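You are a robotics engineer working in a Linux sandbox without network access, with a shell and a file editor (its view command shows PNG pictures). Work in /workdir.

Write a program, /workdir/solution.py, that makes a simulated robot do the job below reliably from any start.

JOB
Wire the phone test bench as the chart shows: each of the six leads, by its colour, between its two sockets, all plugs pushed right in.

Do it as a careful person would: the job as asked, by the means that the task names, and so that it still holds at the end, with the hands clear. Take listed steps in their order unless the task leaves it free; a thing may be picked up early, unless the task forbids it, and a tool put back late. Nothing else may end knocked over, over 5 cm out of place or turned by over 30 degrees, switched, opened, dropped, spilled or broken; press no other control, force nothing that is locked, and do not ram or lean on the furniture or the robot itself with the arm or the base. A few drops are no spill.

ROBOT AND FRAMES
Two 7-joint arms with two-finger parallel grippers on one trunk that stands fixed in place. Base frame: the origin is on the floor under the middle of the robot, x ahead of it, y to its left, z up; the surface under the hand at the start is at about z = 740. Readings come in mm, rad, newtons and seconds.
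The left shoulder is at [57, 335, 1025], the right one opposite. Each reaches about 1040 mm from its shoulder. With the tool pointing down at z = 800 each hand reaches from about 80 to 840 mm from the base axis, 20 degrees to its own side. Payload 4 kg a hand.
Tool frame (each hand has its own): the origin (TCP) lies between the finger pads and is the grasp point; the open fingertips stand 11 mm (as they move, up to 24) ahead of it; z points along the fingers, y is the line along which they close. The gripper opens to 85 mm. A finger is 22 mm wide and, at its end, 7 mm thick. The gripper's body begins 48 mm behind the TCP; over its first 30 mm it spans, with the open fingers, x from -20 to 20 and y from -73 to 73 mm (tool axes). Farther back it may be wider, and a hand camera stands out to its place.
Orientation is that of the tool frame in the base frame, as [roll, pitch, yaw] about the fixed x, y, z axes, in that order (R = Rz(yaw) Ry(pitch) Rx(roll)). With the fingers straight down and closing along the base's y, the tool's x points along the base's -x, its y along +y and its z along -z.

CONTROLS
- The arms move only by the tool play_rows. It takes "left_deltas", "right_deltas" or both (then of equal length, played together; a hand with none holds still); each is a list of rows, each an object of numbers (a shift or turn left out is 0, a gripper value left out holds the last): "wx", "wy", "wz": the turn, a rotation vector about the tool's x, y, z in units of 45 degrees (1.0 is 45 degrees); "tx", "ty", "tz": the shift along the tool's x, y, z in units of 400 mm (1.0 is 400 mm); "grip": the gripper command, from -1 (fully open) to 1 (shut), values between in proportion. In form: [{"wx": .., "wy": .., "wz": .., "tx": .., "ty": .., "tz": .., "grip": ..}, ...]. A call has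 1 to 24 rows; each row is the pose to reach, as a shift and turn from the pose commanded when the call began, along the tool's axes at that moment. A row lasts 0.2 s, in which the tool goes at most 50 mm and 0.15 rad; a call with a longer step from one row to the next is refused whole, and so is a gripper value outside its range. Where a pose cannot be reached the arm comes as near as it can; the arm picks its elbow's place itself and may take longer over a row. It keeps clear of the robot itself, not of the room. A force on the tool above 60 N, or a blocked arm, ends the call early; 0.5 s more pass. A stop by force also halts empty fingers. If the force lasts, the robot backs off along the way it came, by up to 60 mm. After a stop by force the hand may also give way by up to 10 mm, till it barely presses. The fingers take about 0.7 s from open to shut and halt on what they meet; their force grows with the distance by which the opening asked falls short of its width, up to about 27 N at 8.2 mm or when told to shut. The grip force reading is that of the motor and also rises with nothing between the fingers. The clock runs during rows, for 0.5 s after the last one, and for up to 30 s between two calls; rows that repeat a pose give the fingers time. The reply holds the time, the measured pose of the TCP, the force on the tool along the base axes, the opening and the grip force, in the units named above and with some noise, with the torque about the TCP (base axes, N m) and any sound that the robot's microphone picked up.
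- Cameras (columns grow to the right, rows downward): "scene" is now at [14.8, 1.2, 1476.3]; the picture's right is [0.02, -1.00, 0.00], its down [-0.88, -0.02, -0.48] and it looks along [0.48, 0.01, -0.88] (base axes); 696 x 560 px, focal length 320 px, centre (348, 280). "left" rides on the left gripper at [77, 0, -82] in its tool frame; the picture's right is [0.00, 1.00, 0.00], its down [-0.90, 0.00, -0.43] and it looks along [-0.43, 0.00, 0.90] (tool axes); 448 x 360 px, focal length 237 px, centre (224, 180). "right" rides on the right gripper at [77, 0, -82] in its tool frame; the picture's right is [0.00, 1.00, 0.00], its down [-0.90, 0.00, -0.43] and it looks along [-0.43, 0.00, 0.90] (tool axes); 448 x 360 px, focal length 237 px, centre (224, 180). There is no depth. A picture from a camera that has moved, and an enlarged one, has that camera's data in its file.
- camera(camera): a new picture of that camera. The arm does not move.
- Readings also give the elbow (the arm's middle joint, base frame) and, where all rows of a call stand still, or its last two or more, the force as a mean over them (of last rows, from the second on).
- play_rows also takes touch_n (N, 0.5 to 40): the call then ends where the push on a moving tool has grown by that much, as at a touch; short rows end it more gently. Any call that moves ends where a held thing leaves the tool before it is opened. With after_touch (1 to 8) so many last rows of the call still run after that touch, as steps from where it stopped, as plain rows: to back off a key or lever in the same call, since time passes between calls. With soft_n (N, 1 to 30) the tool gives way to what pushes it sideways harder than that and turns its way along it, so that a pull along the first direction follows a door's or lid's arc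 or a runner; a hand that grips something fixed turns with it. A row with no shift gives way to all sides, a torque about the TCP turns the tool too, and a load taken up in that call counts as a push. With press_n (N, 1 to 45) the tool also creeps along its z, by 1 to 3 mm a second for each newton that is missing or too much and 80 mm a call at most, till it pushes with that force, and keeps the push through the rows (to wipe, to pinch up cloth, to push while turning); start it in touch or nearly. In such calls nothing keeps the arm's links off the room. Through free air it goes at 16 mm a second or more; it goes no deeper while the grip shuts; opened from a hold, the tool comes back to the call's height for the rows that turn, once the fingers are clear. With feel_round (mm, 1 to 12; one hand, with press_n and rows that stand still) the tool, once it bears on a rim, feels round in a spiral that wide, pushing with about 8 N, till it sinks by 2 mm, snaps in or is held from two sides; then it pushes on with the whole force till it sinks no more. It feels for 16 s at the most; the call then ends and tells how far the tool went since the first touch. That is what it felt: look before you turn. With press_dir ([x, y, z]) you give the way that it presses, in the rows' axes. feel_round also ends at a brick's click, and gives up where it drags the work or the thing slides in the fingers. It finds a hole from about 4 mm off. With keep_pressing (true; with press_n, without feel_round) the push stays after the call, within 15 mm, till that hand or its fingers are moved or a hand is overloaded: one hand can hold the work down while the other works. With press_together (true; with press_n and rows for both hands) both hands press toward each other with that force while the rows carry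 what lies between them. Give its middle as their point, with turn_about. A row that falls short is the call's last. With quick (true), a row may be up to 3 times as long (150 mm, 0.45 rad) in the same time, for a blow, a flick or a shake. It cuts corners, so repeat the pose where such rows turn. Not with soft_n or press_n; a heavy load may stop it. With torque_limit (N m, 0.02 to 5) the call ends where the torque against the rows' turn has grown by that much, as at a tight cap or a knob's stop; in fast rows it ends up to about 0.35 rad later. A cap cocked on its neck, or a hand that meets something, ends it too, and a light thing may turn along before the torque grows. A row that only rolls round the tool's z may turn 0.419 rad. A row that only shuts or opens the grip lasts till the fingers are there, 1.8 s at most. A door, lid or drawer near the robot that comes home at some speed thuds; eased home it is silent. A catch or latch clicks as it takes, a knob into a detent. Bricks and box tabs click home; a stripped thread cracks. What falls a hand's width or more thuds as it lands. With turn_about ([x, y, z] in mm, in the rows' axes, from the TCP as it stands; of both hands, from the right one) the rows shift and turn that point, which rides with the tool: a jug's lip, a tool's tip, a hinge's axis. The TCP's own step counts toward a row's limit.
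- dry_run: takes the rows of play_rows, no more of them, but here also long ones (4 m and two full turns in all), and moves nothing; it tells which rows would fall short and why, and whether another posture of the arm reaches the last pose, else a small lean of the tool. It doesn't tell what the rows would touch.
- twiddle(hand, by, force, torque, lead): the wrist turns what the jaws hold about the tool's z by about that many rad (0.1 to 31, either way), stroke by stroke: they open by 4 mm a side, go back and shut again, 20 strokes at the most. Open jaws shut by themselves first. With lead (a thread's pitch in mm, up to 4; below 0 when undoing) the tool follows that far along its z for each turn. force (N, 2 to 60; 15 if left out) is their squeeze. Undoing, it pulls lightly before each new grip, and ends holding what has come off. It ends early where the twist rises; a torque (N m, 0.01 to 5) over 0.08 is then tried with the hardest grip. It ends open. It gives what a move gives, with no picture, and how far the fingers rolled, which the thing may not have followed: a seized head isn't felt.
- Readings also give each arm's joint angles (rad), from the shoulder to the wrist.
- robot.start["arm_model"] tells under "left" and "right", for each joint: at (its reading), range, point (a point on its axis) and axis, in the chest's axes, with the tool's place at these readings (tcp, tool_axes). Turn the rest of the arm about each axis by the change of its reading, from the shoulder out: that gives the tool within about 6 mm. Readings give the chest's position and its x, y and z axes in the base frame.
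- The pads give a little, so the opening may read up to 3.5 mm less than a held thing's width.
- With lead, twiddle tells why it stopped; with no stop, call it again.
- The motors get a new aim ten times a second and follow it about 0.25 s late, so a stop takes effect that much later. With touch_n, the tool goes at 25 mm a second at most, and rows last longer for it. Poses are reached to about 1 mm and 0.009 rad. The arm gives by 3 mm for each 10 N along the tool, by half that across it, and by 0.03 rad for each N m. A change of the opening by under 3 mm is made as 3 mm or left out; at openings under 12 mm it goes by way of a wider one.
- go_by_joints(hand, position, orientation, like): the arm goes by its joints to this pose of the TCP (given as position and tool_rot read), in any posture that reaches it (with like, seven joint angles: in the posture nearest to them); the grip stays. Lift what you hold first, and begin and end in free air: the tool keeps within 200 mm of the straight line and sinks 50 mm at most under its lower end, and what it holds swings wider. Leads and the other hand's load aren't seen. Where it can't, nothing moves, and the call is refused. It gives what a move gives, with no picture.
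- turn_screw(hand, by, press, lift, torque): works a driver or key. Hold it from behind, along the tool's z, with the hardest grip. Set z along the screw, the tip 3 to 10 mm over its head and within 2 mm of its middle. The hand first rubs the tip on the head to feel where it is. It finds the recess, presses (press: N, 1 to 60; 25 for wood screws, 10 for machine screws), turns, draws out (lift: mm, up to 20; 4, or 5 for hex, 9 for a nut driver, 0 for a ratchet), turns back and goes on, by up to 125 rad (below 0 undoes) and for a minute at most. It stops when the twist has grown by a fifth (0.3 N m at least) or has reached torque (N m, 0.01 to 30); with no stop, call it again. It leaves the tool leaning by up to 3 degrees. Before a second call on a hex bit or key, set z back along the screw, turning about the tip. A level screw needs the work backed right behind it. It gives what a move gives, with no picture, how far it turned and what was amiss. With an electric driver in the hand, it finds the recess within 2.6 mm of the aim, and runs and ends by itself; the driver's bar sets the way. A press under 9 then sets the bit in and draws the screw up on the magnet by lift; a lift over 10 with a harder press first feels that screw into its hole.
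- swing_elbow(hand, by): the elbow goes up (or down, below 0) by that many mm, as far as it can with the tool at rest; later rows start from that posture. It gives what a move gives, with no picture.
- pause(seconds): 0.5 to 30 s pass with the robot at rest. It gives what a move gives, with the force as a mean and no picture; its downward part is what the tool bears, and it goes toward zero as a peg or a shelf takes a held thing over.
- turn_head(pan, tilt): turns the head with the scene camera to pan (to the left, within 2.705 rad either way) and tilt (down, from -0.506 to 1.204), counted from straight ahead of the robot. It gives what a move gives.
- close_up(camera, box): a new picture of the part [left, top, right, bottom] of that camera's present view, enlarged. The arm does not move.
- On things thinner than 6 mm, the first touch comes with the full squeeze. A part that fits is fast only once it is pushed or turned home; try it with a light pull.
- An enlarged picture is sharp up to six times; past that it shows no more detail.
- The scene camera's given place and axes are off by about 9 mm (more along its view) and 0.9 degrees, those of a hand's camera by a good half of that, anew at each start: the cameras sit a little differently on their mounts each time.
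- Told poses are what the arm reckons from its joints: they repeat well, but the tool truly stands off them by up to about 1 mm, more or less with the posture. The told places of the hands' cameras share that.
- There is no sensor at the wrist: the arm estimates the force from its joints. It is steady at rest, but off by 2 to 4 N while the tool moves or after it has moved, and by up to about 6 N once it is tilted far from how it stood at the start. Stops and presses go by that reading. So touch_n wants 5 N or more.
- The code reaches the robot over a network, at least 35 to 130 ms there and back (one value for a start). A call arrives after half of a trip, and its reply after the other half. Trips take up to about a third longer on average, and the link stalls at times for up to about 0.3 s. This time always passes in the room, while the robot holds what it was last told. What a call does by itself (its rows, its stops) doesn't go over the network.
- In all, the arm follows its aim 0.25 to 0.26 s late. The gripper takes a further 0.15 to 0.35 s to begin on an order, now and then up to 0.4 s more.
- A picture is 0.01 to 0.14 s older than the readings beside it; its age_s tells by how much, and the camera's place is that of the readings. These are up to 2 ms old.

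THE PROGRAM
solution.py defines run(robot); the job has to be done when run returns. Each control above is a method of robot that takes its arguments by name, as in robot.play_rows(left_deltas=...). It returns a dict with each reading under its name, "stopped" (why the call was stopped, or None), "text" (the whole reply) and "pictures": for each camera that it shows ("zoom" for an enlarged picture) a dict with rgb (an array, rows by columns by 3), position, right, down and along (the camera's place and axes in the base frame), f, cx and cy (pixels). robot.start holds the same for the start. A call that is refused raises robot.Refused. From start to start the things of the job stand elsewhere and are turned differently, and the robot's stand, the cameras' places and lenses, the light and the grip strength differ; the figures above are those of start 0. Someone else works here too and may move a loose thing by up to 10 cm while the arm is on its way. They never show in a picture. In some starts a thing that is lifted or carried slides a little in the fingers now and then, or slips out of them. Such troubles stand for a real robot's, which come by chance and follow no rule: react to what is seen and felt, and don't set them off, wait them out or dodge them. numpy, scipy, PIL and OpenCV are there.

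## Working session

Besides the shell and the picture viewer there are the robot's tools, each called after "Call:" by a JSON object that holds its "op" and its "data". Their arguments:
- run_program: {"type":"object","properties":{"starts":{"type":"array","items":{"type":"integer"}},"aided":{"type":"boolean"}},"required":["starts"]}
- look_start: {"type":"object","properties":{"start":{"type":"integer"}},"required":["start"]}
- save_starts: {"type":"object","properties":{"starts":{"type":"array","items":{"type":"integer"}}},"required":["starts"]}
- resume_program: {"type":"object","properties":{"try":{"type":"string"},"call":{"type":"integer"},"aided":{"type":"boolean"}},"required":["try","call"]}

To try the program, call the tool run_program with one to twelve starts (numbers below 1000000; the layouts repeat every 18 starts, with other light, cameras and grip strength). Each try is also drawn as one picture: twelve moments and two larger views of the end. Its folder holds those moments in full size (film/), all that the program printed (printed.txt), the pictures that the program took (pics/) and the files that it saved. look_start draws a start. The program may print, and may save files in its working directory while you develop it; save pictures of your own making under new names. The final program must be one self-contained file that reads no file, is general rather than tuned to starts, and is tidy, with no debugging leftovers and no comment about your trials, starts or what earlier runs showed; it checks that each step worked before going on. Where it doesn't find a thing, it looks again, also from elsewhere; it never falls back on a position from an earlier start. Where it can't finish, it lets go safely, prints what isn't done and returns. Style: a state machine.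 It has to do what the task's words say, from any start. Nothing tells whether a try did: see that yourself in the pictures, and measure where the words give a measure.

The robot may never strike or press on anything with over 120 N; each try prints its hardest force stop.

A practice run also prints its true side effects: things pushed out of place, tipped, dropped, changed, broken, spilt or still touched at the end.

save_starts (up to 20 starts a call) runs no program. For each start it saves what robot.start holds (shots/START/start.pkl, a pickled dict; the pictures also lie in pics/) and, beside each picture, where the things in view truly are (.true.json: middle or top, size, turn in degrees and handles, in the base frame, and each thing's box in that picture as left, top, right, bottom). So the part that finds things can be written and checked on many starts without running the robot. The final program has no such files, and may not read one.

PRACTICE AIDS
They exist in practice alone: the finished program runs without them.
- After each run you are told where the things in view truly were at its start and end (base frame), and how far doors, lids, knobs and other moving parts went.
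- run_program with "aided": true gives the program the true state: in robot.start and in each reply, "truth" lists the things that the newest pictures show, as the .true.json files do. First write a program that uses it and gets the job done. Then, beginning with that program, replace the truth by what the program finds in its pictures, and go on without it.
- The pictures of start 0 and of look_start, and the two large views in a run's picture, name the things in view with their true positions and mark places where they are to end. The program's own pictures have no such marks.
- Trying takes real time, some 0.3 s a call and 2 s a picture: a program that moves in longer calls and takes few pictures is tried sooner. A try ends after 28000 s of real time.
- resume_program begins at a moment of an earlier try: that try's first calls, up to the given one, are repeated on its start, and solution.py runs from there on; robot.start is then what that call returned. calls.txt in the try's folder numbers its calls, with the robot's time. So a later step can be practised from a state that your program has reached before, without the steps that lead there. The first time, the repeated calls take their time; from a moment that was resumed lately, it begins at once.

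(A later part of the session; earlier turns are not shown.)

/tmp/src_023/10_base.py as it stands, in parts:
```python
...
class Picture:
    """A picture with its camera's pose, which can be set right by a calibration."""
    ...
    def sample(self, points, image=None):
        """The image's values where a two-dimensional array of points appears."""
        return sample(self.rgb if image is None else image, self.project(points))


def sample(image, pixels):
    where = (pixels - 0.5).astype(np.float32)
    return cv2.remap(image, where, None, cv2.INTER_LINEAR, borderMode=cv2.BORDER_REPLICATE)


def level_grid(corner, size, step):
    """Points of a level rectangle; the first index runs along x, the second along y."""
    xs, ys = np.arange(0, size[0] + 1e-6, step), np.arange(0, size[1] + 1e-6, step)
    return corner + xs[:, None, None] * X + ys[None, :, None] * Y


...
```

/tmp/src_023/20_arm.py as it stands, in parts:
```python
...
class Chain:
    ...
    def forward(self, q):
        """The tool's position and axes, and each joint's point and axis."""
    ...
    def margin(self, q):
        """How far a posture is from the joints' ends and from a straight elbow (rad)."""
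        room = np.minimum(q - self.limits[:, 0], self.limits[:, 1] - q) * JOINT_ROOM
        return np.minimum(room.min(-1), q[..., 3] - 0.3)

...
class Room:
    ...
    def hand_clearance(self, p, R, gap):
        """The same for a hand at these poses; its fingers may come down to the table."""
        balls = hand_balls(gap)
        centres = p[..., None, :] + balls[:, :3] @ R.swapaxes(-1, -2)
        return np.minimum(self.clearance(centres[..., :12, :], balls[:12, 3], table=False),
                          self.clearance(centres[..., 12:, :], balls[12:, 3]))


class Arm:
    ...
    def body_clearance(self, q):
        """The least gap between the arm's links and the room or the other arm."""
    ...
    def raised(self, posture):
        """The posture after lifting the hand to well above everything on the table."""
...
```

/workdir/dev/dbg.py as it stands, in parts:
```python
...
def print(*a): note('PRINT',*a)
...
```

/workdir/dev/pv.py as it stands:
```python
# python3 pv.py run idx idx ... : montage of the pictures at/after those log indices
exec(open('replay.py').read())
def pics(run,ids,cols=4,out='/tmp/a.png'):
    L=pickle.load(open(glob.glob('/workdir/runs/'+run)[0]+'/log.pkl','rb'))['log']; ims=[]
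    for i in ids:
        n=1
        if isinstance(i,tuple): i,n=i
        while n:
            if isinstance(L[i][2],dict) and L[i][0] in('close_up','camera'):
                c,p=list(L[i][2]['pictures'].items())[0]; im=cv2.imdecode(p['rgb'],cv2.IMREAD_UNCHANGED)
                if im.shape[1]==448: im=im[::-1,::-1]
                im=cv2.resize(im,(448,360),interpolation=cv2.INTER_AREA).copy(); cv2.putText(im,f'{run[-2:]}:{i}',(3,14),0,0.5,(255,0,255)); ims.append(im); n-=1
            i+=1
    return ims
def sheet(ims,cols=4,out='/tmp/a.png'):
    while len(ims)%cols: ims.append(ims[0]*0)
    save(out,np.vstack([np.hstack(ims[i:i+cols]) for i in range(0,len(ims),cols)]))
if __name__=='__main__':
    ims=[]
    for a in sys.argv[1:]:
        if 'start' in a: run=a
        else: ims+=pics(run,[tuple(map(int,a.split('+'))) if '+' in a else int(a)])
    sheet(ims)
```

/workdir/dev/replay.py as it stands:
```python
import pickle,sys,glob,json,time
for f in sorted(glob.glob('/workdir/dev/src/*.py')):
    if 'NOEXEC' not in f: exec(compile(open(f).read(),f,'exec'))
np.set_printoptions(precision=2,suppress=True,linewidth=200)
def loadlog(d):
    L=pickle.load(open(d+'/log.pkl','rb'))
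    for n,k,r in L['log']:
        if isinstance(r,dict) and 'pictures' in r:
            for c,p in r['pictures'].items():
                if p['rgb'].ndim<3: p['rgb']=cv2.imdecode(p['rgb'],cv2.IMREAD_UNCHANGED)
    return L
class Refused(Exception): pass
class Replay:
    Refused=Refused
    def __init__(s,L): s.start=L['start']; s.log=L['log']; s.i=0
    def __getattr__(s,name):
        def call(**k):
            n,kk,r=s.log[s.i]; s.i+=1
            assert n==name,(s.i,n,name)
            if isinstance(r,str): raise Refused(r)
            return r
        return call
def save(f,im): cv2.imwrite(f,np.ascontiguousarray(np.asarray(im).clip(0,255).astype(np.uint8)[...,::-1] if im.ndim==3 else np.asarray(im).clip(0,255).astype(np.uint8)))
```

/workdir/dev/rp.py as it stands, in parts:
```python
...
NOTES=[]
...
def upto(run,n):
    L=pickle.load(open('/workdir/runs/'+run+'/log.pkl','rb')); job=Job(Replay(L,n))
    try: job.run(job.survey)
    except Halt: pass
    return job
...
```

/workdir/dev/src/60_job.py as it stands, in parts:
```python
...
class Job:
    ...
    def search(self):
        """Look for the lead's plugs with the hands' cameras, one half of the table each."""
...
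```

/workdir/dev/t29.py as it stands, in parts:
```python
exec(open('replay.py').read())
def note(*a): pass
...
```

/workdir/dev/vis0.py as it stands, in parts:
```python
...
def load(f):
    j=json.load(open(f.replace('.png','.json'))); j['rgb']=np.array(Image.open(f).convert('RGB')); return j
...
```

View /tmp/a.png

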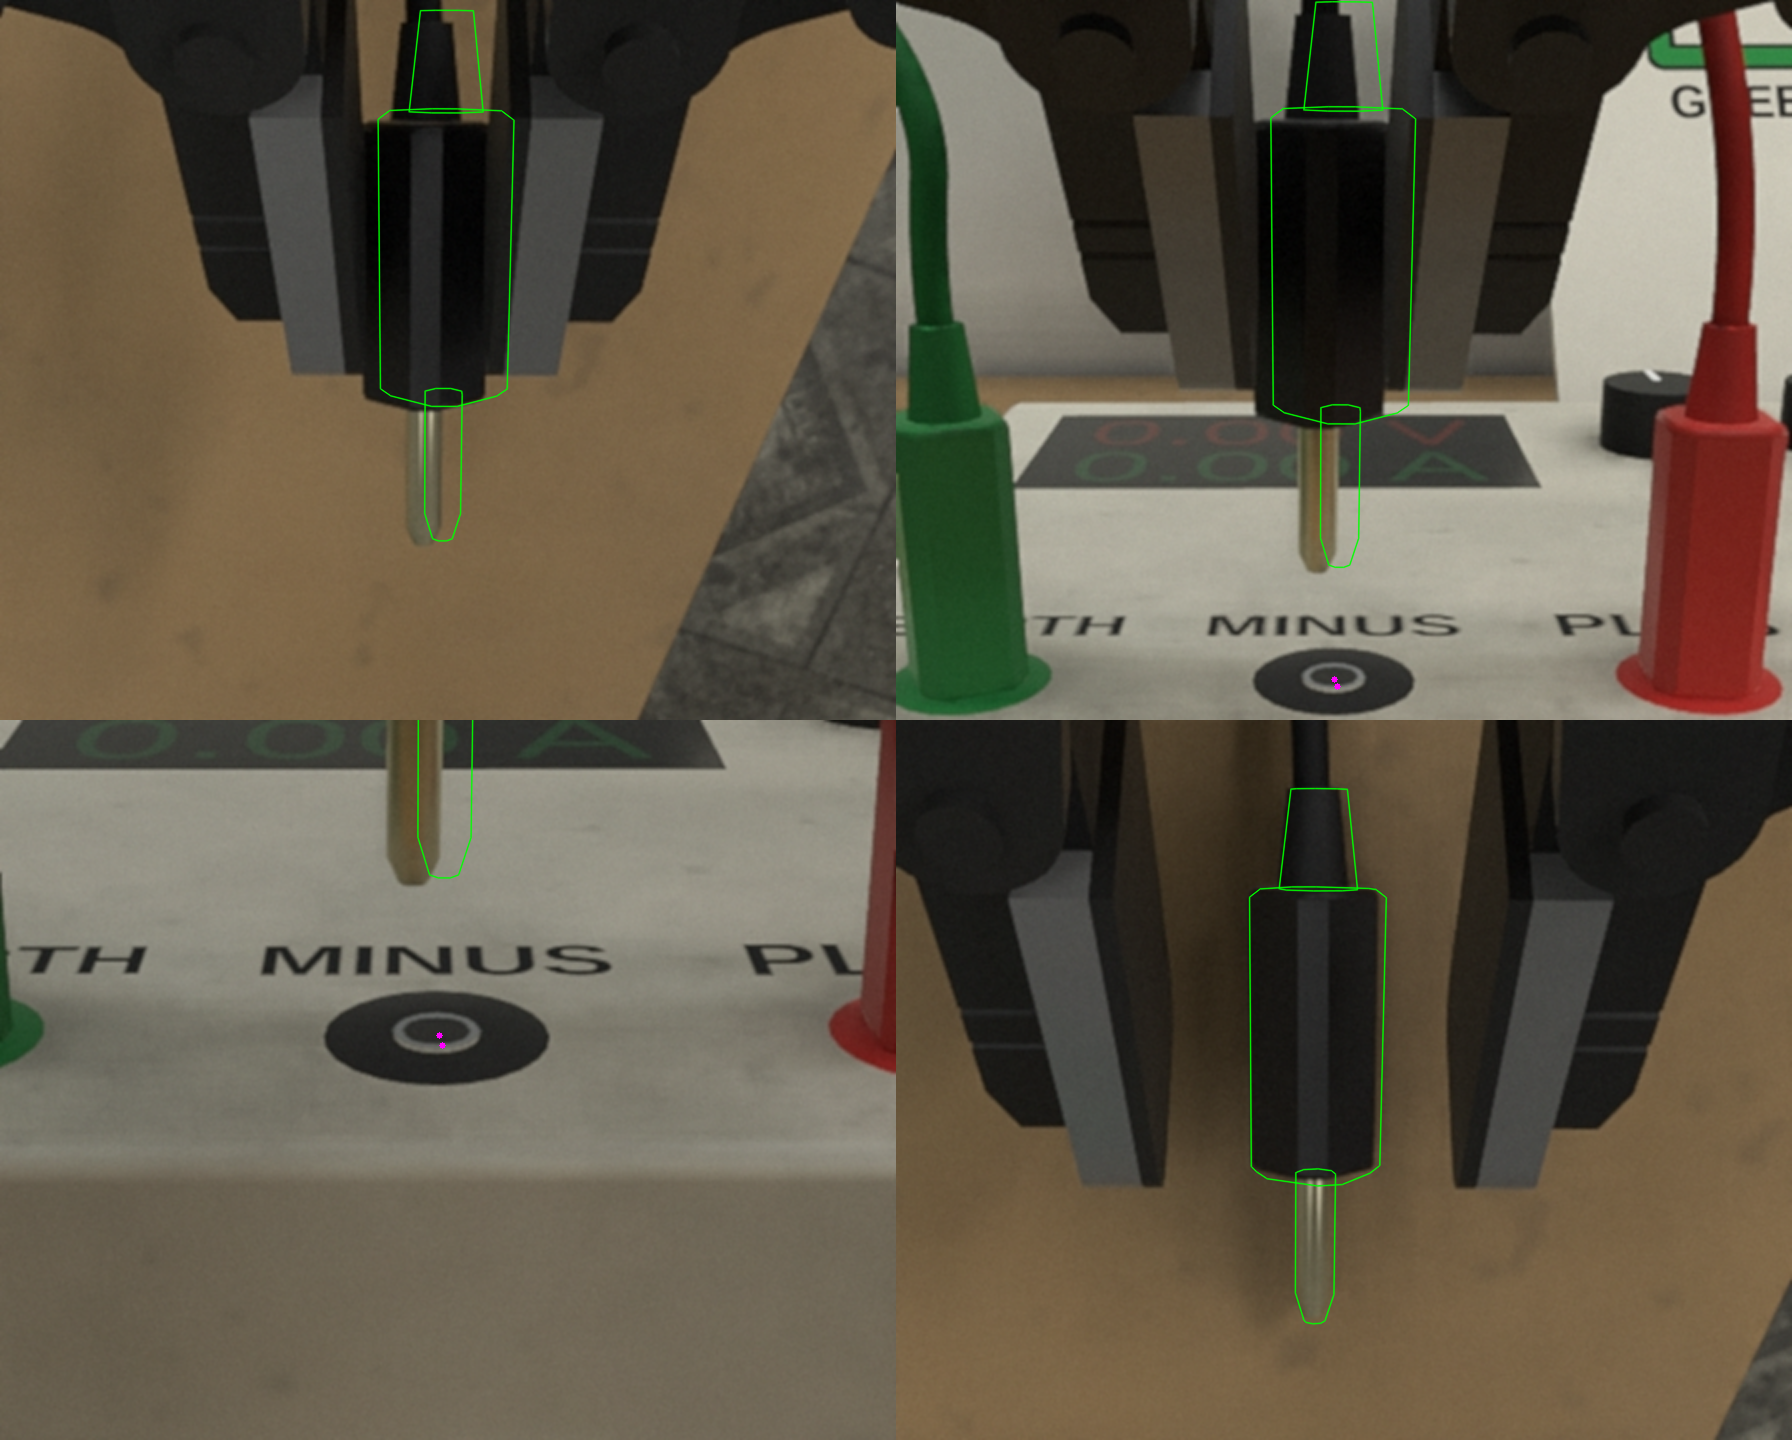

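```bash
cd /workdir/dev && nproc && cat > t40.py <<'EOF'
exec(open('rp.py').read())
job=upto(sys.argv[1],int(sys.argv[2])); H=job.plugged[sys.argv[3]]; arm=H.arm
print(NOTES[-3:]); o=job.bench.origin
q=H.retreat; p,R=arm.chain.forward(q)[:2]
print('retreat',q,p-o,'margin',arm.chain.margin(q),'body',arm.body_clearance(q),'hand',arm.room.hand_clearance(p,R,40.))
hi=arm.raised(q); print('raised',hi,arm.chain.forward(hi)[0]-o,arm.chain.margin(hi),arm.body_clearance(hi))
print('here',arm.joints, 'let go',H.let_go_at.p-o, H.transfer.posture)
def show(a,b):
    q=a+np.linspace(0,1,13)[:,None]*(b-a); p,R=arm.chain.forward(q)[:2]
    print(' hand',arm.room.hand_clearance(p,R,40.).round(),'\n body',arm.body_clearance(q).round(),'\n z',(p[:,2]-740).round())
show(hi,q); show(arm.joints,hi)
EOF
(python3 t40.py 023_start68 870 "phone minus" > /tmp/o1 2>&1 &  python3 t40.py 023_start77 1218 "phone plus" > /tmp/o2 2>&1; wait); cat /tmp/o1 /tmp/o2
```

```text
2
the black plug does not enter supply minus
the black plug does not enter supply minus
no clear way for the left arm
["plugs {'black': [[-88.0, 186.0, 6.0, 150, 0.76]]}", '== unplug black call 870 1560.1', 'TROUBLE no clear way for the left arm 870']
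retreat [-1.63 -1.03 -2.56  1.36  0.45  0.6   1.54] [ -51.76 -264.89   91.07] margin 0.49033000000000015 body -58.0 hand 25.648128665566542
raised [-1.63 -1.03 -2.56  1.36  0.45  0.6   1.54] [ -51.76 -264.89   91.07] 0.49033000000000015 -58.0
here [-1.09  0.29 -0.58  1.41  0.16  1.49  1.31] let go [ -17.46 -266.34   62.32] [ 0.07  1.32 -1.43  2.16  2.07  0.74 -0.96]
 hand [26. 26. 26. 26. 26. 26. 26. 26. 26. 26. 26. 26. 26.] 
 body [-58. -58. -58. -58. -58. -58. -58. -58. -58. -58. -58. -58. -58.] 
 z [92. 92. 92. 92. 92. 92. 92. 92. 92. 92. 92. 92. 92.]
 hand [108. 170. 237. 304. 365. 411. 409. 388. 354. 294. 209. 103.  26.] 
 body [221. 208. 193. 165. 120.  64.   6. -33. -53. -58. -58. -58. -58.] 
 z [355. 407. 458. 503. 536. 552. 548. 521. 470. 398. 307. 202.  92.]
there is no room to lay out the blue lead
the fingers stand 18.4 mm apart on a plug of 16.0 mm
the right arm was stopped: stopped (right hand): the arm was blocked; the commanded pose is now the measured one
the fingers stand 18.4 mm apart on a plug of 16.0 mm
the fingers stand 18.0 mm apart on a plug of 16.0 mm
the fingers stand 18.0 mm apart on a plug of 16.0 mm
the red plug does not snap into meter in
the black plug is not where it was seen
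the black plug does not enter supply minus
the left arm did not arrive: out of reach
the left arm did not arrive: out of reach
the left arm did not arrive: out of reach
the black lead cannot be taken anywhere
the left arm did not arrive: out of reach
the left arm did not arrive: out of reach
the black lead cannot be taken anywhere
the left arm did not arrive: out of reach
the left arm did not arrive: out of reach
the black lead cannot be taken anywhere
the left arm did not arrive: out of reach
the left arm did not arrive: out of reach
no clear way for the left arm
['  seated phone plus 0.4 0.07 0.92 [(0.4, 0.07), (3.2, 0.07), (6.1, 0.07)]', '== doubt phone plus call 1218 2407.6', 'TROUBLE no clear way for the left arm 1218']
retreat [ 1.03  1.11 -0.83  1.12  1.54  1.49  1.14] [-113.79 -223.44  153.25] margin 0.8240000000000001 body 12.13888612766388 hand 145.7996870977163
raised [ 1.06  0.95 -0.88  0.92  1.46  1.64  1.42] [-113.79 -223.44  300.21] 0.6055984238689679 23.20871548459459
here [-1.07  0.29 -0.56  1.4   0.16  1.5   1.31] let go [ -20.05 -224.64   61.27] [ 0.03  1.04 -1.01  1.84  1.17  0.17 -0.07]
 hand [293. 281. 268. 256. 244. 232. 219. 207. 195. 183. 170. 158. 146.] 
 body [23. 22. 16. 11.  6.  3.  1. -0.  0.  1.  4.  8. 12.] 
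 z [300. 288. 276. 264. 252. 240. 228. 216. 203. 191. 178. 166. 153.]
 hand [102.  94.  90. 103. 117. 151. 135. 132. 143. 171. 214. 271. 293.] 
 body [221. 224. 224. 221. 215. 206. 194. 180. 163. 145. 115.  79.  23.] 
 z [354. 348. 342. 337. 332. 328. 324. 320. 317. 313. 309. 305. 300.]
```

```bash
cd /workdir/dev && python3 pv.py 023_start77 42+4 226+4 815+4 865+4 
```

```text
(no output)
```

View /tmp/a.png

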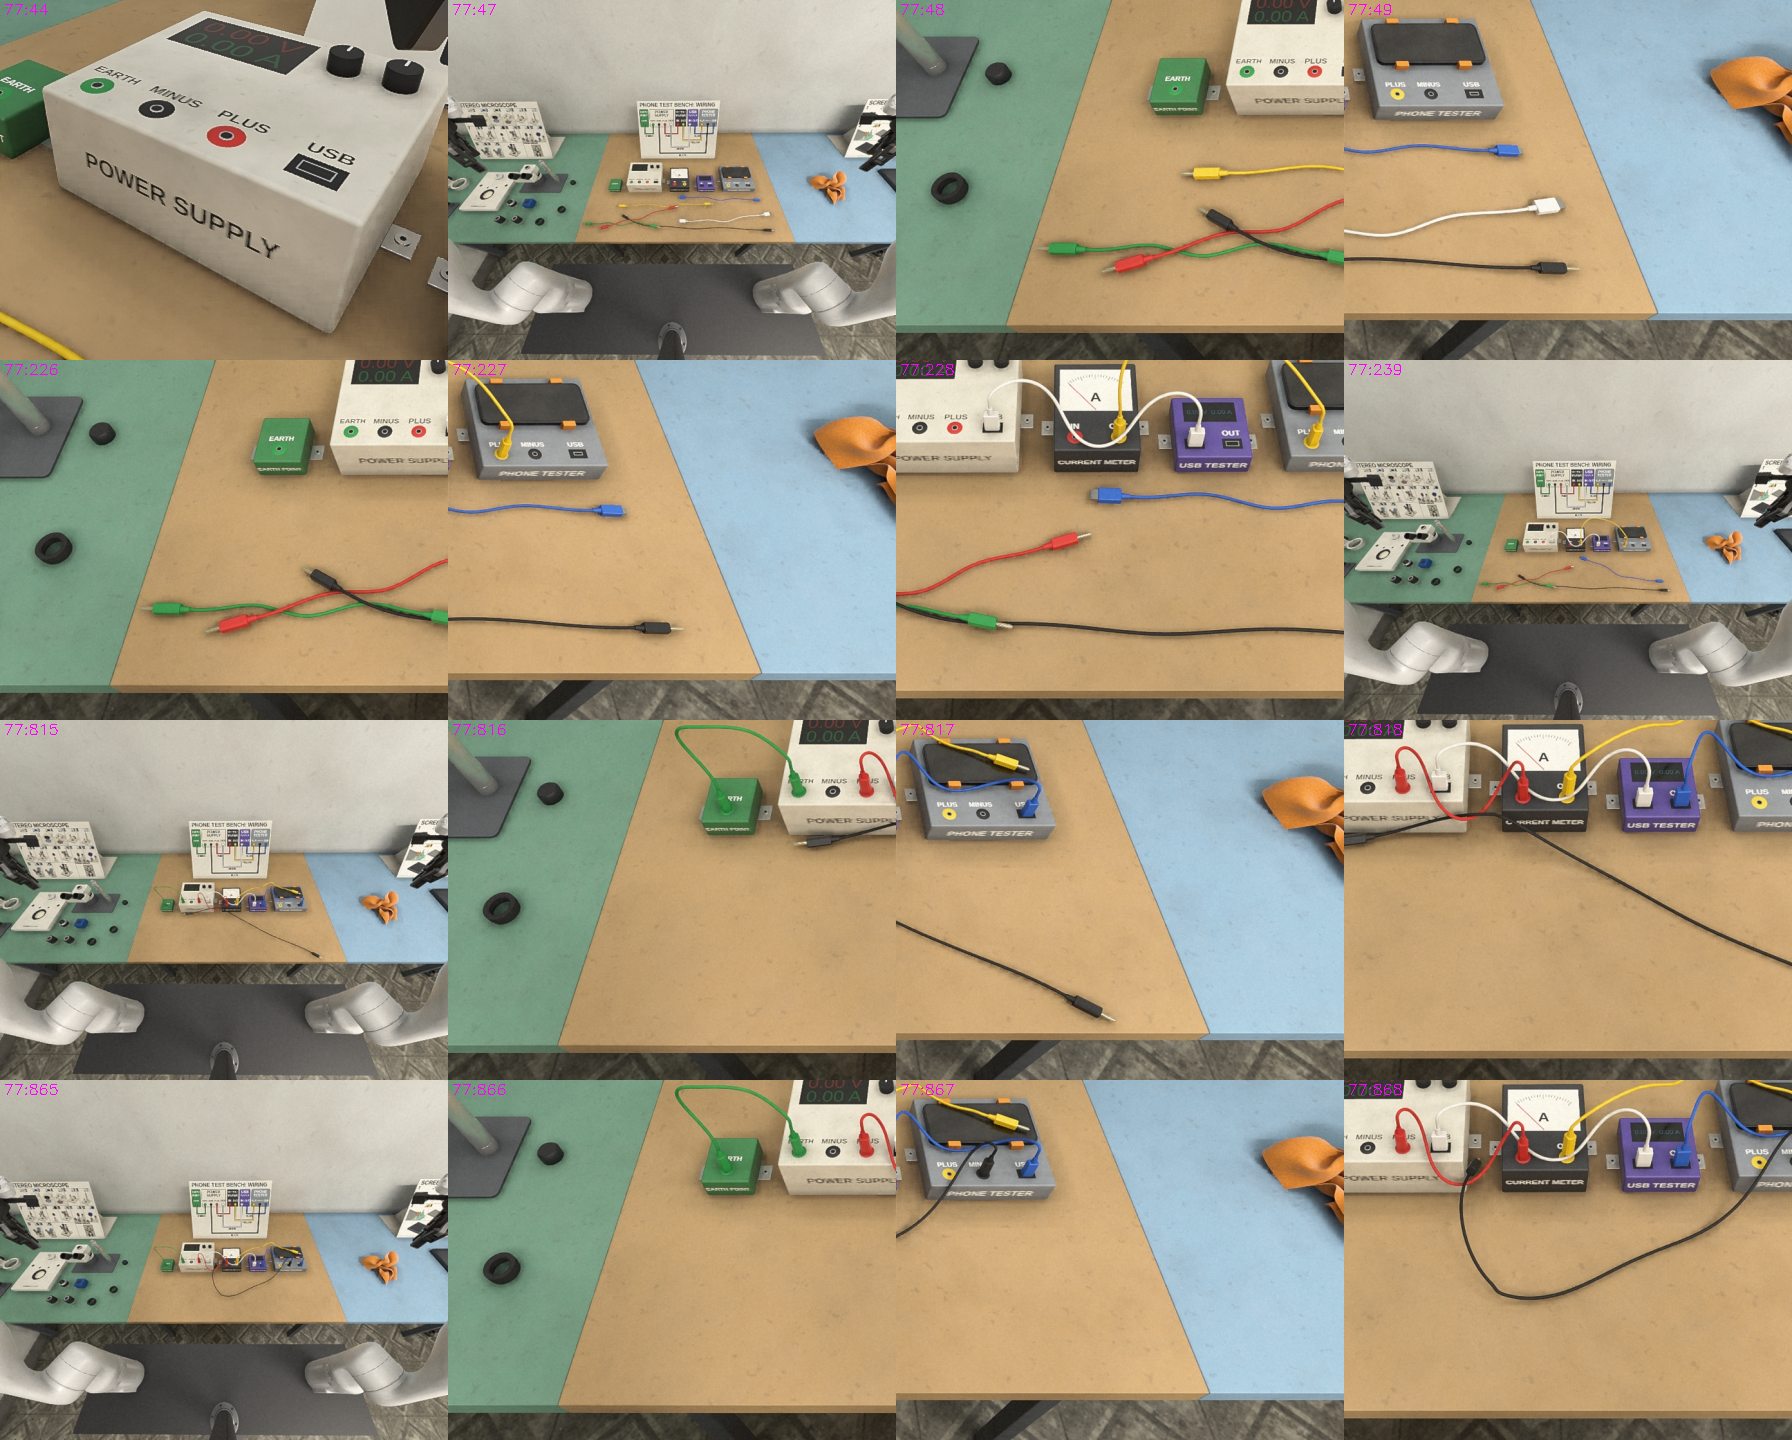

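```bash
cd /workdir/dev && cat > pw.py <<'EOF'
# python3 pw.py run a b k : the k-th picture of every table look (scene) between calls a and b
exec(open('pv.py').read().split("if __name__")[0])
run=sys.argv[1]; a,b,k=map(int,sys.argv[2:5])
L=pickle.load(open('/workdir/runs/'+run+'/log.pkl','rb'))['log']
ids=[i+k for i in range(a,min(b,len(L))) if L[i][0]=='camera' and L[i][1]['camera']=='scene']
sheet(pics(run,ids))
EOF
python3 pw.py 023_start77 230 600 2; grep -n "" ../runs/023_start77/notes.txt | awk -F: '$1>95 && $1<215' | grep -v "push\|poke\|wiggle" | cut -c1-200
```

```text
96:  free [-167.6  -348.55    4.45] [-116, -100, -138] [False, False, False]
97:  hold [ 0.13  0.81 -0.05  0.02 -0.02  0.26] 0 16.0 [ 1.1 -0.6 -2.3]
98:PRINT there is no room to lay out the blue lead
99:TROUBLE there is no room to lay out the blue lead 259
100:  withdraw [-0.23 -0.56  0.8 ] None [ 0.4  1.  -2.4]
101:plugs {}
102:== blue phone usb right 61 3.1 [-160.45 -363.73    4.45] -95 floor 0.8 call 272 504.6
103:  fine [-161.08 -363.13    4.98] [-0.01 -0.07  1.  ] 0.87 moved [-0.63  0.6   0.53] flat 4.979351523986793 0.84
104:  grip 61 3.0 13.2 [-0.28  0.02 -0.  ] 0.73 None [-1.18  0.   33.4 ]
105:  free [-57.43 -24.25   4.45] [93, 109, 114] [False, False, False]
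106:  hold [-0.26 -0.41 -0.03  0.08 -0.01  0.12] 0 13.2 [ 0.3  0.9 -2.8]
107:  lay [-171.08 -113.04    5.  ] 0 70 287
108:  hold [ 0.7  -0.08 -0.06  0.03  0.02  0.07] 0 12.8 [-1.2 -0.2 -0.9]
109:  socket [-0.14 -0.59  0.  ] 0.97
110:  rim 0.29 [-2.5 -0.2  8.7]
113:  found 0 0.0 -0.2
119:  withdraw [-0.48 -0.    0.87] None [ 1.8 -0.2 -1.3]
120:plugs {'blue': [[-148.0, -103.0, 4.0, 170, 0.88]]}
121:== blue tester out left 30 3.1 [-148.02 -103.07    4.45] 170 floor 0.8 call 316 606.0
122:  fine [-151.39 -102.16    7.52] [ 0.01 -0.33  0.94] 0.85 moved [-3.37  0.91  3.07] flat 6.076648647067827 0.57
123:  replanned ('right', 53, 3.7844576891257664)
124:PRINT the fingers stand 18.4 mm apart on a plug of 16.0 mm
125:TROUBLE the fingers stand 18.4 mm apart on a plug of 16.0 mm 331
126:  withdraw [ 0.77 -0.25  0.59] None [ 1.2  0.2 -2.8]
127:PRINT    stopped 335 go_by_joints stopped (right hand): the arm was blocked; the commanded pose is now the measured one
128:PRINT the right arm was stopped: stopped (right hand): the arm was blocked; the commanded pose is now the measured one
129:TROUBLE the right arm was stopped: stopped (right hand): the arm was blocked; the commanded pose is now the measured one 335
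130:plugs {'blue': [[-148.0, -102.0, 4.0, 170, 0.89]]}
131:== blue tester out left 30 3.1 [-148.03 -102.07    4.45] 170 floor 0.8 call 342 650.4
132:  fine [-151.36 -101.3     7.1 ] [-0.   -0.25  0.97] 0.9 moved [-3.33  0.77  2.65] flat 6.5109938433233765 0.76
133:  replanned ('right', 53, 3.552761337528695)
134:PRINT the fingers stand 18.4 mm apart on a plug of 16.0 mm
135:TROUBLE the fingers stand 18.4 mm apart on a plug of 16.0 mm 357
136:  withdraw [ 0.77 -0.22  0.6 ] None [ 1.4 -1.2 -3.3]
137:plugs {'blue': [[-148.0, -102.0, 4.0, 170, 0.89]]}
138:== unplug blue call 365 690.7
139:  regrip 13.2
140:  hold [-1.3  -0.47 -0.05  0.03 -0.    0.02] 0 13.2 [-0.3 -2.   0.4]
141:  hold [ 0.89  0.01 -0.13  0.03  0.01  0.01] 0 13.2 [ 1.1 -1.3 -2.5]
142:  lay [-204.25 -145.87    5.  ] 0 -35 374
143:  hold [ 0.8  -0.01  0.07  0.02 -0.02  0.07] 0 12.8 [-0.4 -1.  -0.3]
144:  socket [ 0.14  0.39 -0.  ] 0.97
145:  rim -0.16 [-0.4  0.2  6.6]
148:  found 0 0.0 -1.0
154:  withdraw [-0.25 -0.    0.97] None [ 1.8  0.2 -1.1]
155:plugs {'blue': [[-158.0, -182.0, 4.0, -140, 0.9]]}
156:== blue tester out left 45 1.4 [-158.22 -181.78    4.45] -140 floor 0.8 call 403 783.1
157:  fine [-161.06 -181.06    6.8 ] [-0.    0.49  0.87] 0.87 moved [-2.84  0.72  2.35] flat 6.770067225845537 0.87
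158:PRINT the fingers stand 18.0 mm apart on a plug of 16.0 mm
159:TROUBLE the fingers stand 18.0 mm apart on a plug of 16.0 mm 414
160:  withdraw [0.47 0.55 0.7 ] None [-0.3 -0.2 -1.7]
161:plugs {'blue': [[-158.0, -182.0, 4.0, -140, 0.9]]}
162:== blue tester out left 45 1.4 [-158.22 -181.78    4.45] -140 floor 0.8 call 422 812.9
163:  fine [-160.99 -181.64    6.7 ] [-0.02  0.51  0.86] 0.89 moved [-2.77  0.14  2.25] flat 6.704265451589777 0.88
164:PRINT the fingers stand 18.0 mm apart on a plug of 16.0 mm
165:TROUBLE the fingers stand 18.0 mm apart on a plug of 16.0 mm 433
166:  withdraw [0.46 0.55 0.7 ] None [-1.4  0.4 -1.3]
167:plugs {'blue': [[-158.0, -182.0, 4.0, -140, 0.9]]}
168:== unplug blue call 441 843.4
169:  regrip 12.8
170:  hold [-0.99  0.42 -0.01 -0.01  0.   -0.06] 0 12.8 [-1.3 -1.2 -0.4]
171:  hold [ 0.94 -0.02 -0.07 -0.02 -0.   -0.09] 0 12.8 [ 0.  -0.4 -4.2]
172:  lay [-171.08 -113.04    5.  ] 0 -70 450
173:  hold [ 0.19  0.01 -0.07 -0.01  0.01 -0.1 ] 0 12.8 [-0.9  0.5 -0.4]
174:  socket [ 0.55  0.18 -0.  ] 0.98
175:  rim 0.05 [-2.3  0.7  7. ]
178:  found 0 0.0 -0.4
184:plugs {'blue': [[-135.0, -166.0, 4.0, -145, 0.9]]}
185:== blue tester out left 37 2.0 [-134.86 -165.85    4.45] -145 floor 0.8 call 480 933.3
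186:  fine [-137.77 -165.42    6.81] [-0.    0.49  0.87] 0.89 moved [-2.91  0.43  2.36] flat 6.773113824797633 0.89
187:  grip 45 1.4 17.2 [ 1.   -0.52  0.  ] 0.95 None [ 2.11  0.   36.77]
188:  hold [ 0.53  0.78  0.02 -0.04 -0.   -0.05] 0 17.2 [ 0.1 -0.3 -1.9]
189:  hold [ 0.04  0.67  0.03 -0.01 -0.    0.08] 0 17.2 [-1.  -2.4 -2.2]
190:  socket [-0.86  0.18 -0.  ] 0.92
191:  rim 0.64 [-0.4  0.8  9.1]
194:  twist 9
196:  found 0 0.0 -0.7
202:  hold [-1.02  0.31 -0.03 -0.03  0.   -0.03] 0 16.4 [ 1.6 -2.   0.4]
```

View /tmp/a.png

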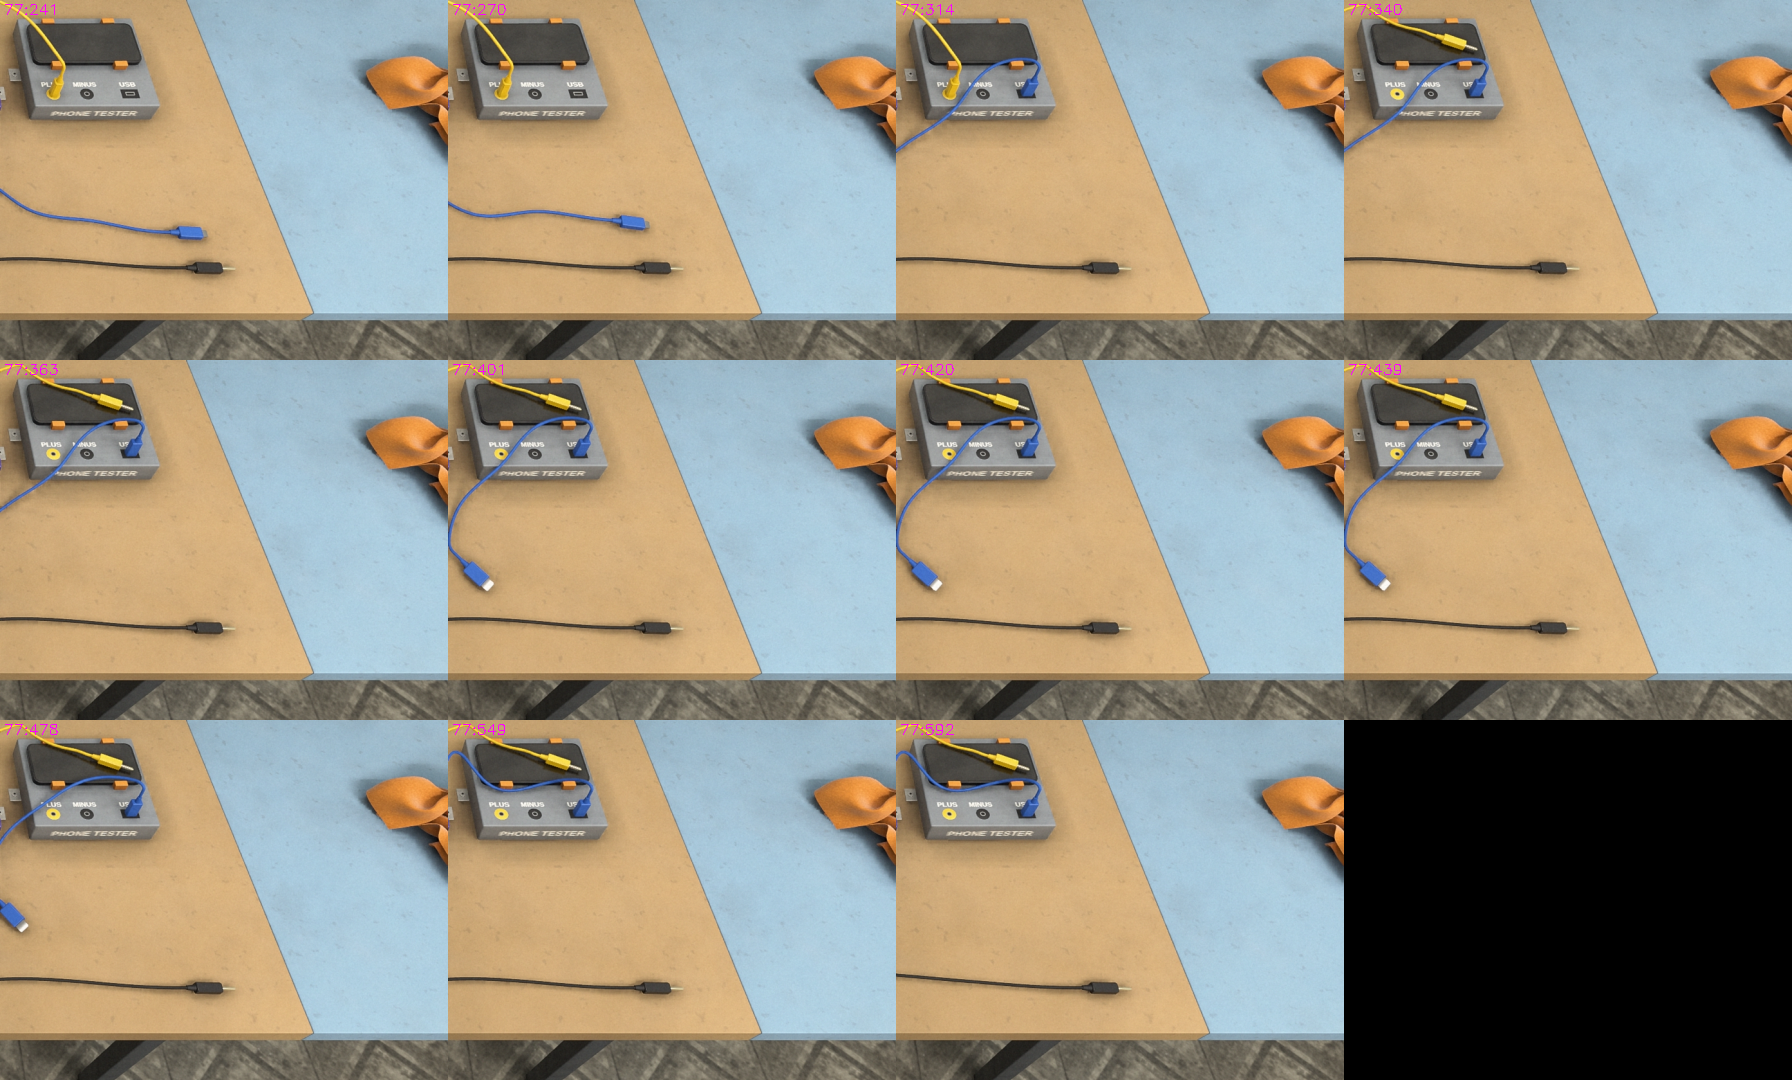

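```bash
cd /workdir/dev && python3 - <<'EOF'
exec(open('pv.py').read().split("if __name__")[0])
L=pickle.load(open('/workdir/runs/023_start43/log.pkl','rb'))['log']
ids=[i for i in range(746,len(L)) if L[i][0]=='close_up']
print(ids)
L2=pickle.load(open('/workdir/runs/023_start55/log.pkl','rb'))['log']
ids2=[i for i in range(597,len(L2)) if L2[i][0]=='close_up']
print(ids2)
EOF
grep -n "" ../runs/023_start43/notes.txt | tail -52 | grep -v "seated" | cut -c1-120; grep seated ../runs/023_start43/notes.txt | tail -3
```

```text
[747, 748, 749, 753, 755, 758, 762, 766, 767, 792, 811, 816, 831, 832, 833, 837, 839, 842, 846, 850, 851, 871, 893, 894, 895, 896, 897, 898, 899, 900, 901, 902, 903, 904]
[598, 599, 600, 604, 606, 609, 613, 617, 618, 634, 645, 646, 647, 648, 649, 650, 651, 652, 653, 654, 655, 656, 663, 678, 692, 703, 704, 705, 709, 711, 714, 718, 722, 723, 744, 745, 746, 747, 748, 749, 750, 751, 752, 753, 754, 755]
386:PRINT the black plug does not snap into phone minus
387:TROUBLE the black plug does not snap into phone minus 821
388:  withdraw [0.25 0.66 0.71] None [ 1.2  2.2 -0.6]
389:plugs {'black': [[-229.0, -300.0, 6.0, -130, 0.73]]}
390:== black phone minus right 45 1.4 [-228.72 -299.88    5.5 ] -130 floor 0.8 call 834 1473.6
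391:  fine [-228.93 -298.51    5.74] [0.   0.36 0.93] 0.83 moved [-0.21  1.37  0.24] flat 5.714861113541133 0.83
392:  grip 45 1.4 12.7 [-0.57 -0.1  -0.  ] 0.96 None [ 5.69  0.   33.59]
393:  hold [-0.25 -0.31  0.01 -0.01  0.01 -0.16] 0 12.7 [0.7 2.3 0.4]
394:  hold [-0.24 -0.13  0.02 -0.01 -0.01 -0.06] 0 12.7 [-0.3 -0.5 -2.3]
395:  socket [ 1.01 -1.08  0.  ] 0.94
396:  rim 2.49 [-1.9  0.8  6. ]
397:  poke 4.0 -0.1 [-2.2 -1.8  4.6]
398:  poke 4.0 -0.3 [-2.4  0.   6.1]
399:  poke 4.0 3.54 [-0.7 -0.8 -1.5]
400:  poke 6.5 4.56 [-0.2 -1.3  0.5]
401:  found 1.5 0.0 0.7
402:  push 1.0 [-6.34 -0.19 -0.15] [-2.3  0.1  9.6] False
403:  push -0.5 [-6.24 -0.24 -0.5 ] [-3.1  0.3 13.5] False
404:  push -2.0 [-6.08 -0.24 -0.66] [-3.9  0.1 15.5] False
405:  push -3.5 [-6.   -0.2  -0.89] [-4.8 -0.2 17.1] False
406:  push -5.0 [-5.67 -0.27 -1.12] [-4.4 -0.4 19.9] False
407:  hold [-2.23  0.15  0.02 -0.01  0.01 -0.1 ] 0 12.7 [-0.1 -0.2 -2.1]
408:  wiggle Y -4 6.6 [-1.9 -0.4 13.7] False
409:  wiggle Y 0 6.0 [-5.5 -0.5 15.7] False
410:  wiggle X 18 5.4 [-5.9  1.4 17.4] False
411:  wiggle X 0 3.5 [-1.5 -1.5 12.1] False
412:  wiggle Y 4 3.1 [-5.5 -1.  16.3] False
413:  wiggle Y 0 2.2 [-5.  -0.4 17.6] False
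414:  wiggle X -18 2.4 [-5.4 -0.5 20.2] False
415:  wiggle X 0 2.3 [-6.1  1.1 17.3] False
416:  push -1.7 [-2.39  0.8  -0.1 ] [-3.3  1.6  8.2] False
417:  push -3.2 [-2.43  0.8  -0.16] [-4.1  1.5 10. ] False
418:  push -4.7 [-2.37  0.8  -0.11] [-5.3  1.5 13.8] False
419:  push -6.2 [-2.37  0.8  -0.05] [-4.2  1.3 15.2] False
420:  push -7.7 [-2.31  0.78 -0.  ] [-5.5  1.1 18.7] False
421:  push -9.2 [-2.41  0.86 -0.04] [-4.9  1.  19.6] False
422:  push -10.7 [-2.21  0.99  0.02] [-4.8  0.8 23.5] True
423:  withdraw [-0.38 -0.    0.92] None [ 0.3 -0.8 -3. ]
436:PRINT All twelve plugs are in.
437:END 12 1580.4 1467 cpu 57
  seated earth point 0.2 0.42 0.19 [(0.2, 0.42), (2.9, 0.34), (6.2, 0.3)]
  seated supply minus -1.0 0.57 0.36 [(-1.0, 0.57), (3.0, 0.41), (5.6, 0.38)]
  seated phone minus 0.4 0.46 0.34 [(0.4, 0.46), (2.6, 0.48), (4.7, 0.44)]
```

```bash
cd /workdir/dev && python3 pv.py 023_start43 748 766 792 811 832 850 871 904 023_start55 599 617 634 656 663 692 722 755
```

```text
(no output)
```

View /tmp/a.png

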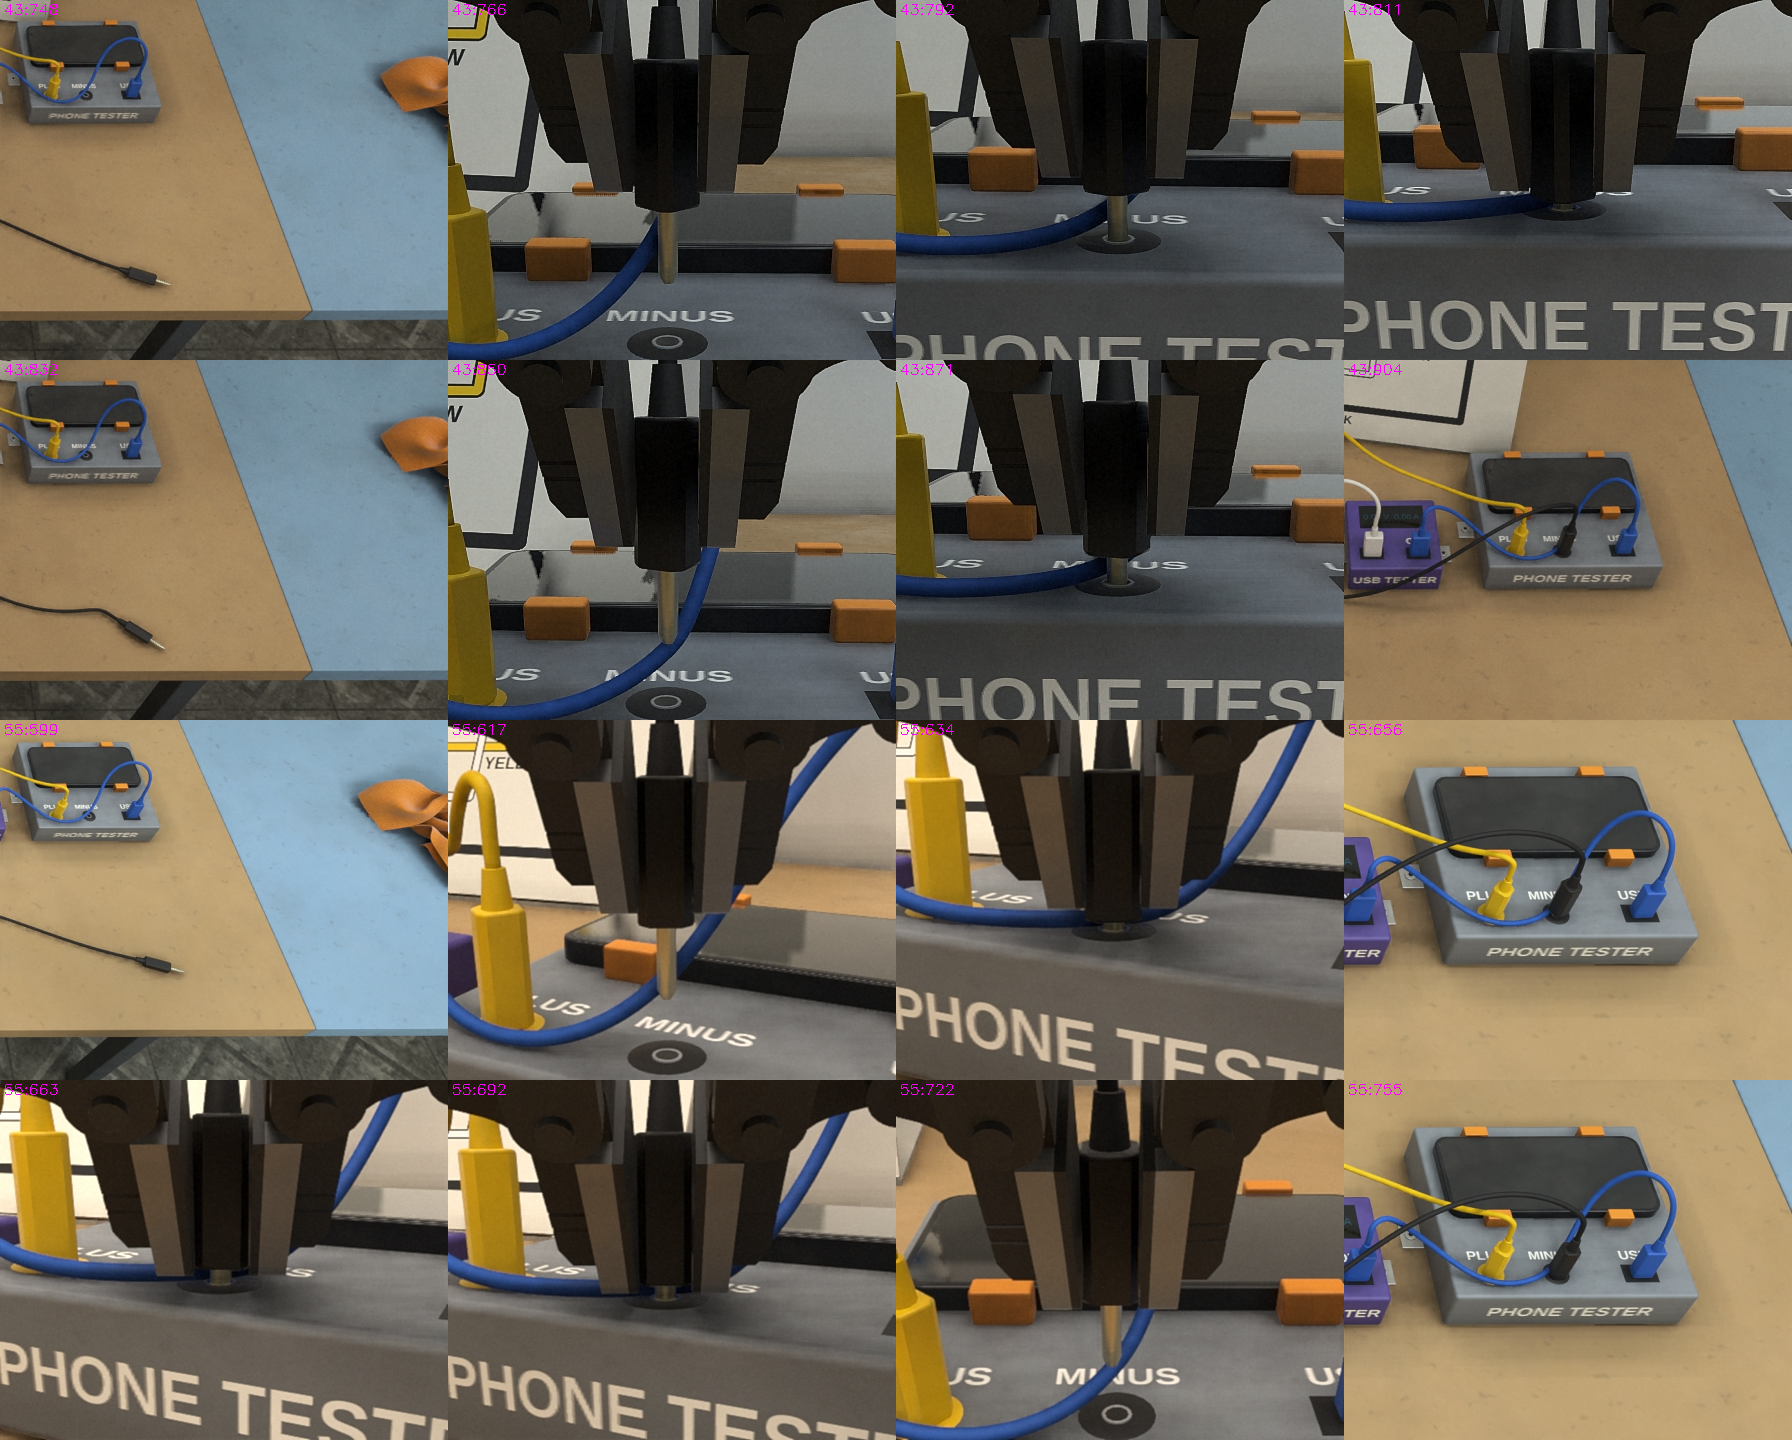

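```bash
cd /workdir/dev && cat > t41.py <<'EOF'
exec(open('replay.py').read())
import re
ims=[]
for d in sorted(glob.glob('/workdir/runs/02[0-3]_*')):
    N=open(d+'/notes.txt').read()
    m=re.search(r'== black phone minus.*call (\d+)',N)
    if not m: continue
    n=int(m.group(1)); order=re.findall(r'== (blue \w+ \w+|yellow phone) (\w)',N[:m.start()])
    D=pickle.load(open(d+'/log.pkl','rb')); L=D['log']
    i=max(i for i in range(n) if L[i][0]=='camera' and L[i][1]['camera']=='scene')+2
    p=L[i][2]['pictures']['zoom']; p['rgb']=cv2.imdecode(p['rgb'],cv2.IMREAD_UNCHANGED)
    P=Picture(p,D['error']['scene']); g=level_grid(D['origin']+(-50,-360,33),(140,190),0.65)
    im=P.sample(g)[::-1,::-1].copy()
    cv2.putText(im,d[-10:].replace('start','')+' '+''.join({'blue te':'T','blue ph':'P','yellow ':'y'}[a[:7]]+b for a,b in order),(2,12),0,0.45,(255,0,255)); ims.append(im)
while len(ims)%6: ims.append(ims[0]*0)
save('/tmp/a.png',np.vstack([np.hstack(ims[i:i+6]) for i in range(0,len(ims),6)]))
EOF
python3 t41.py
```

```text
(no output)
```

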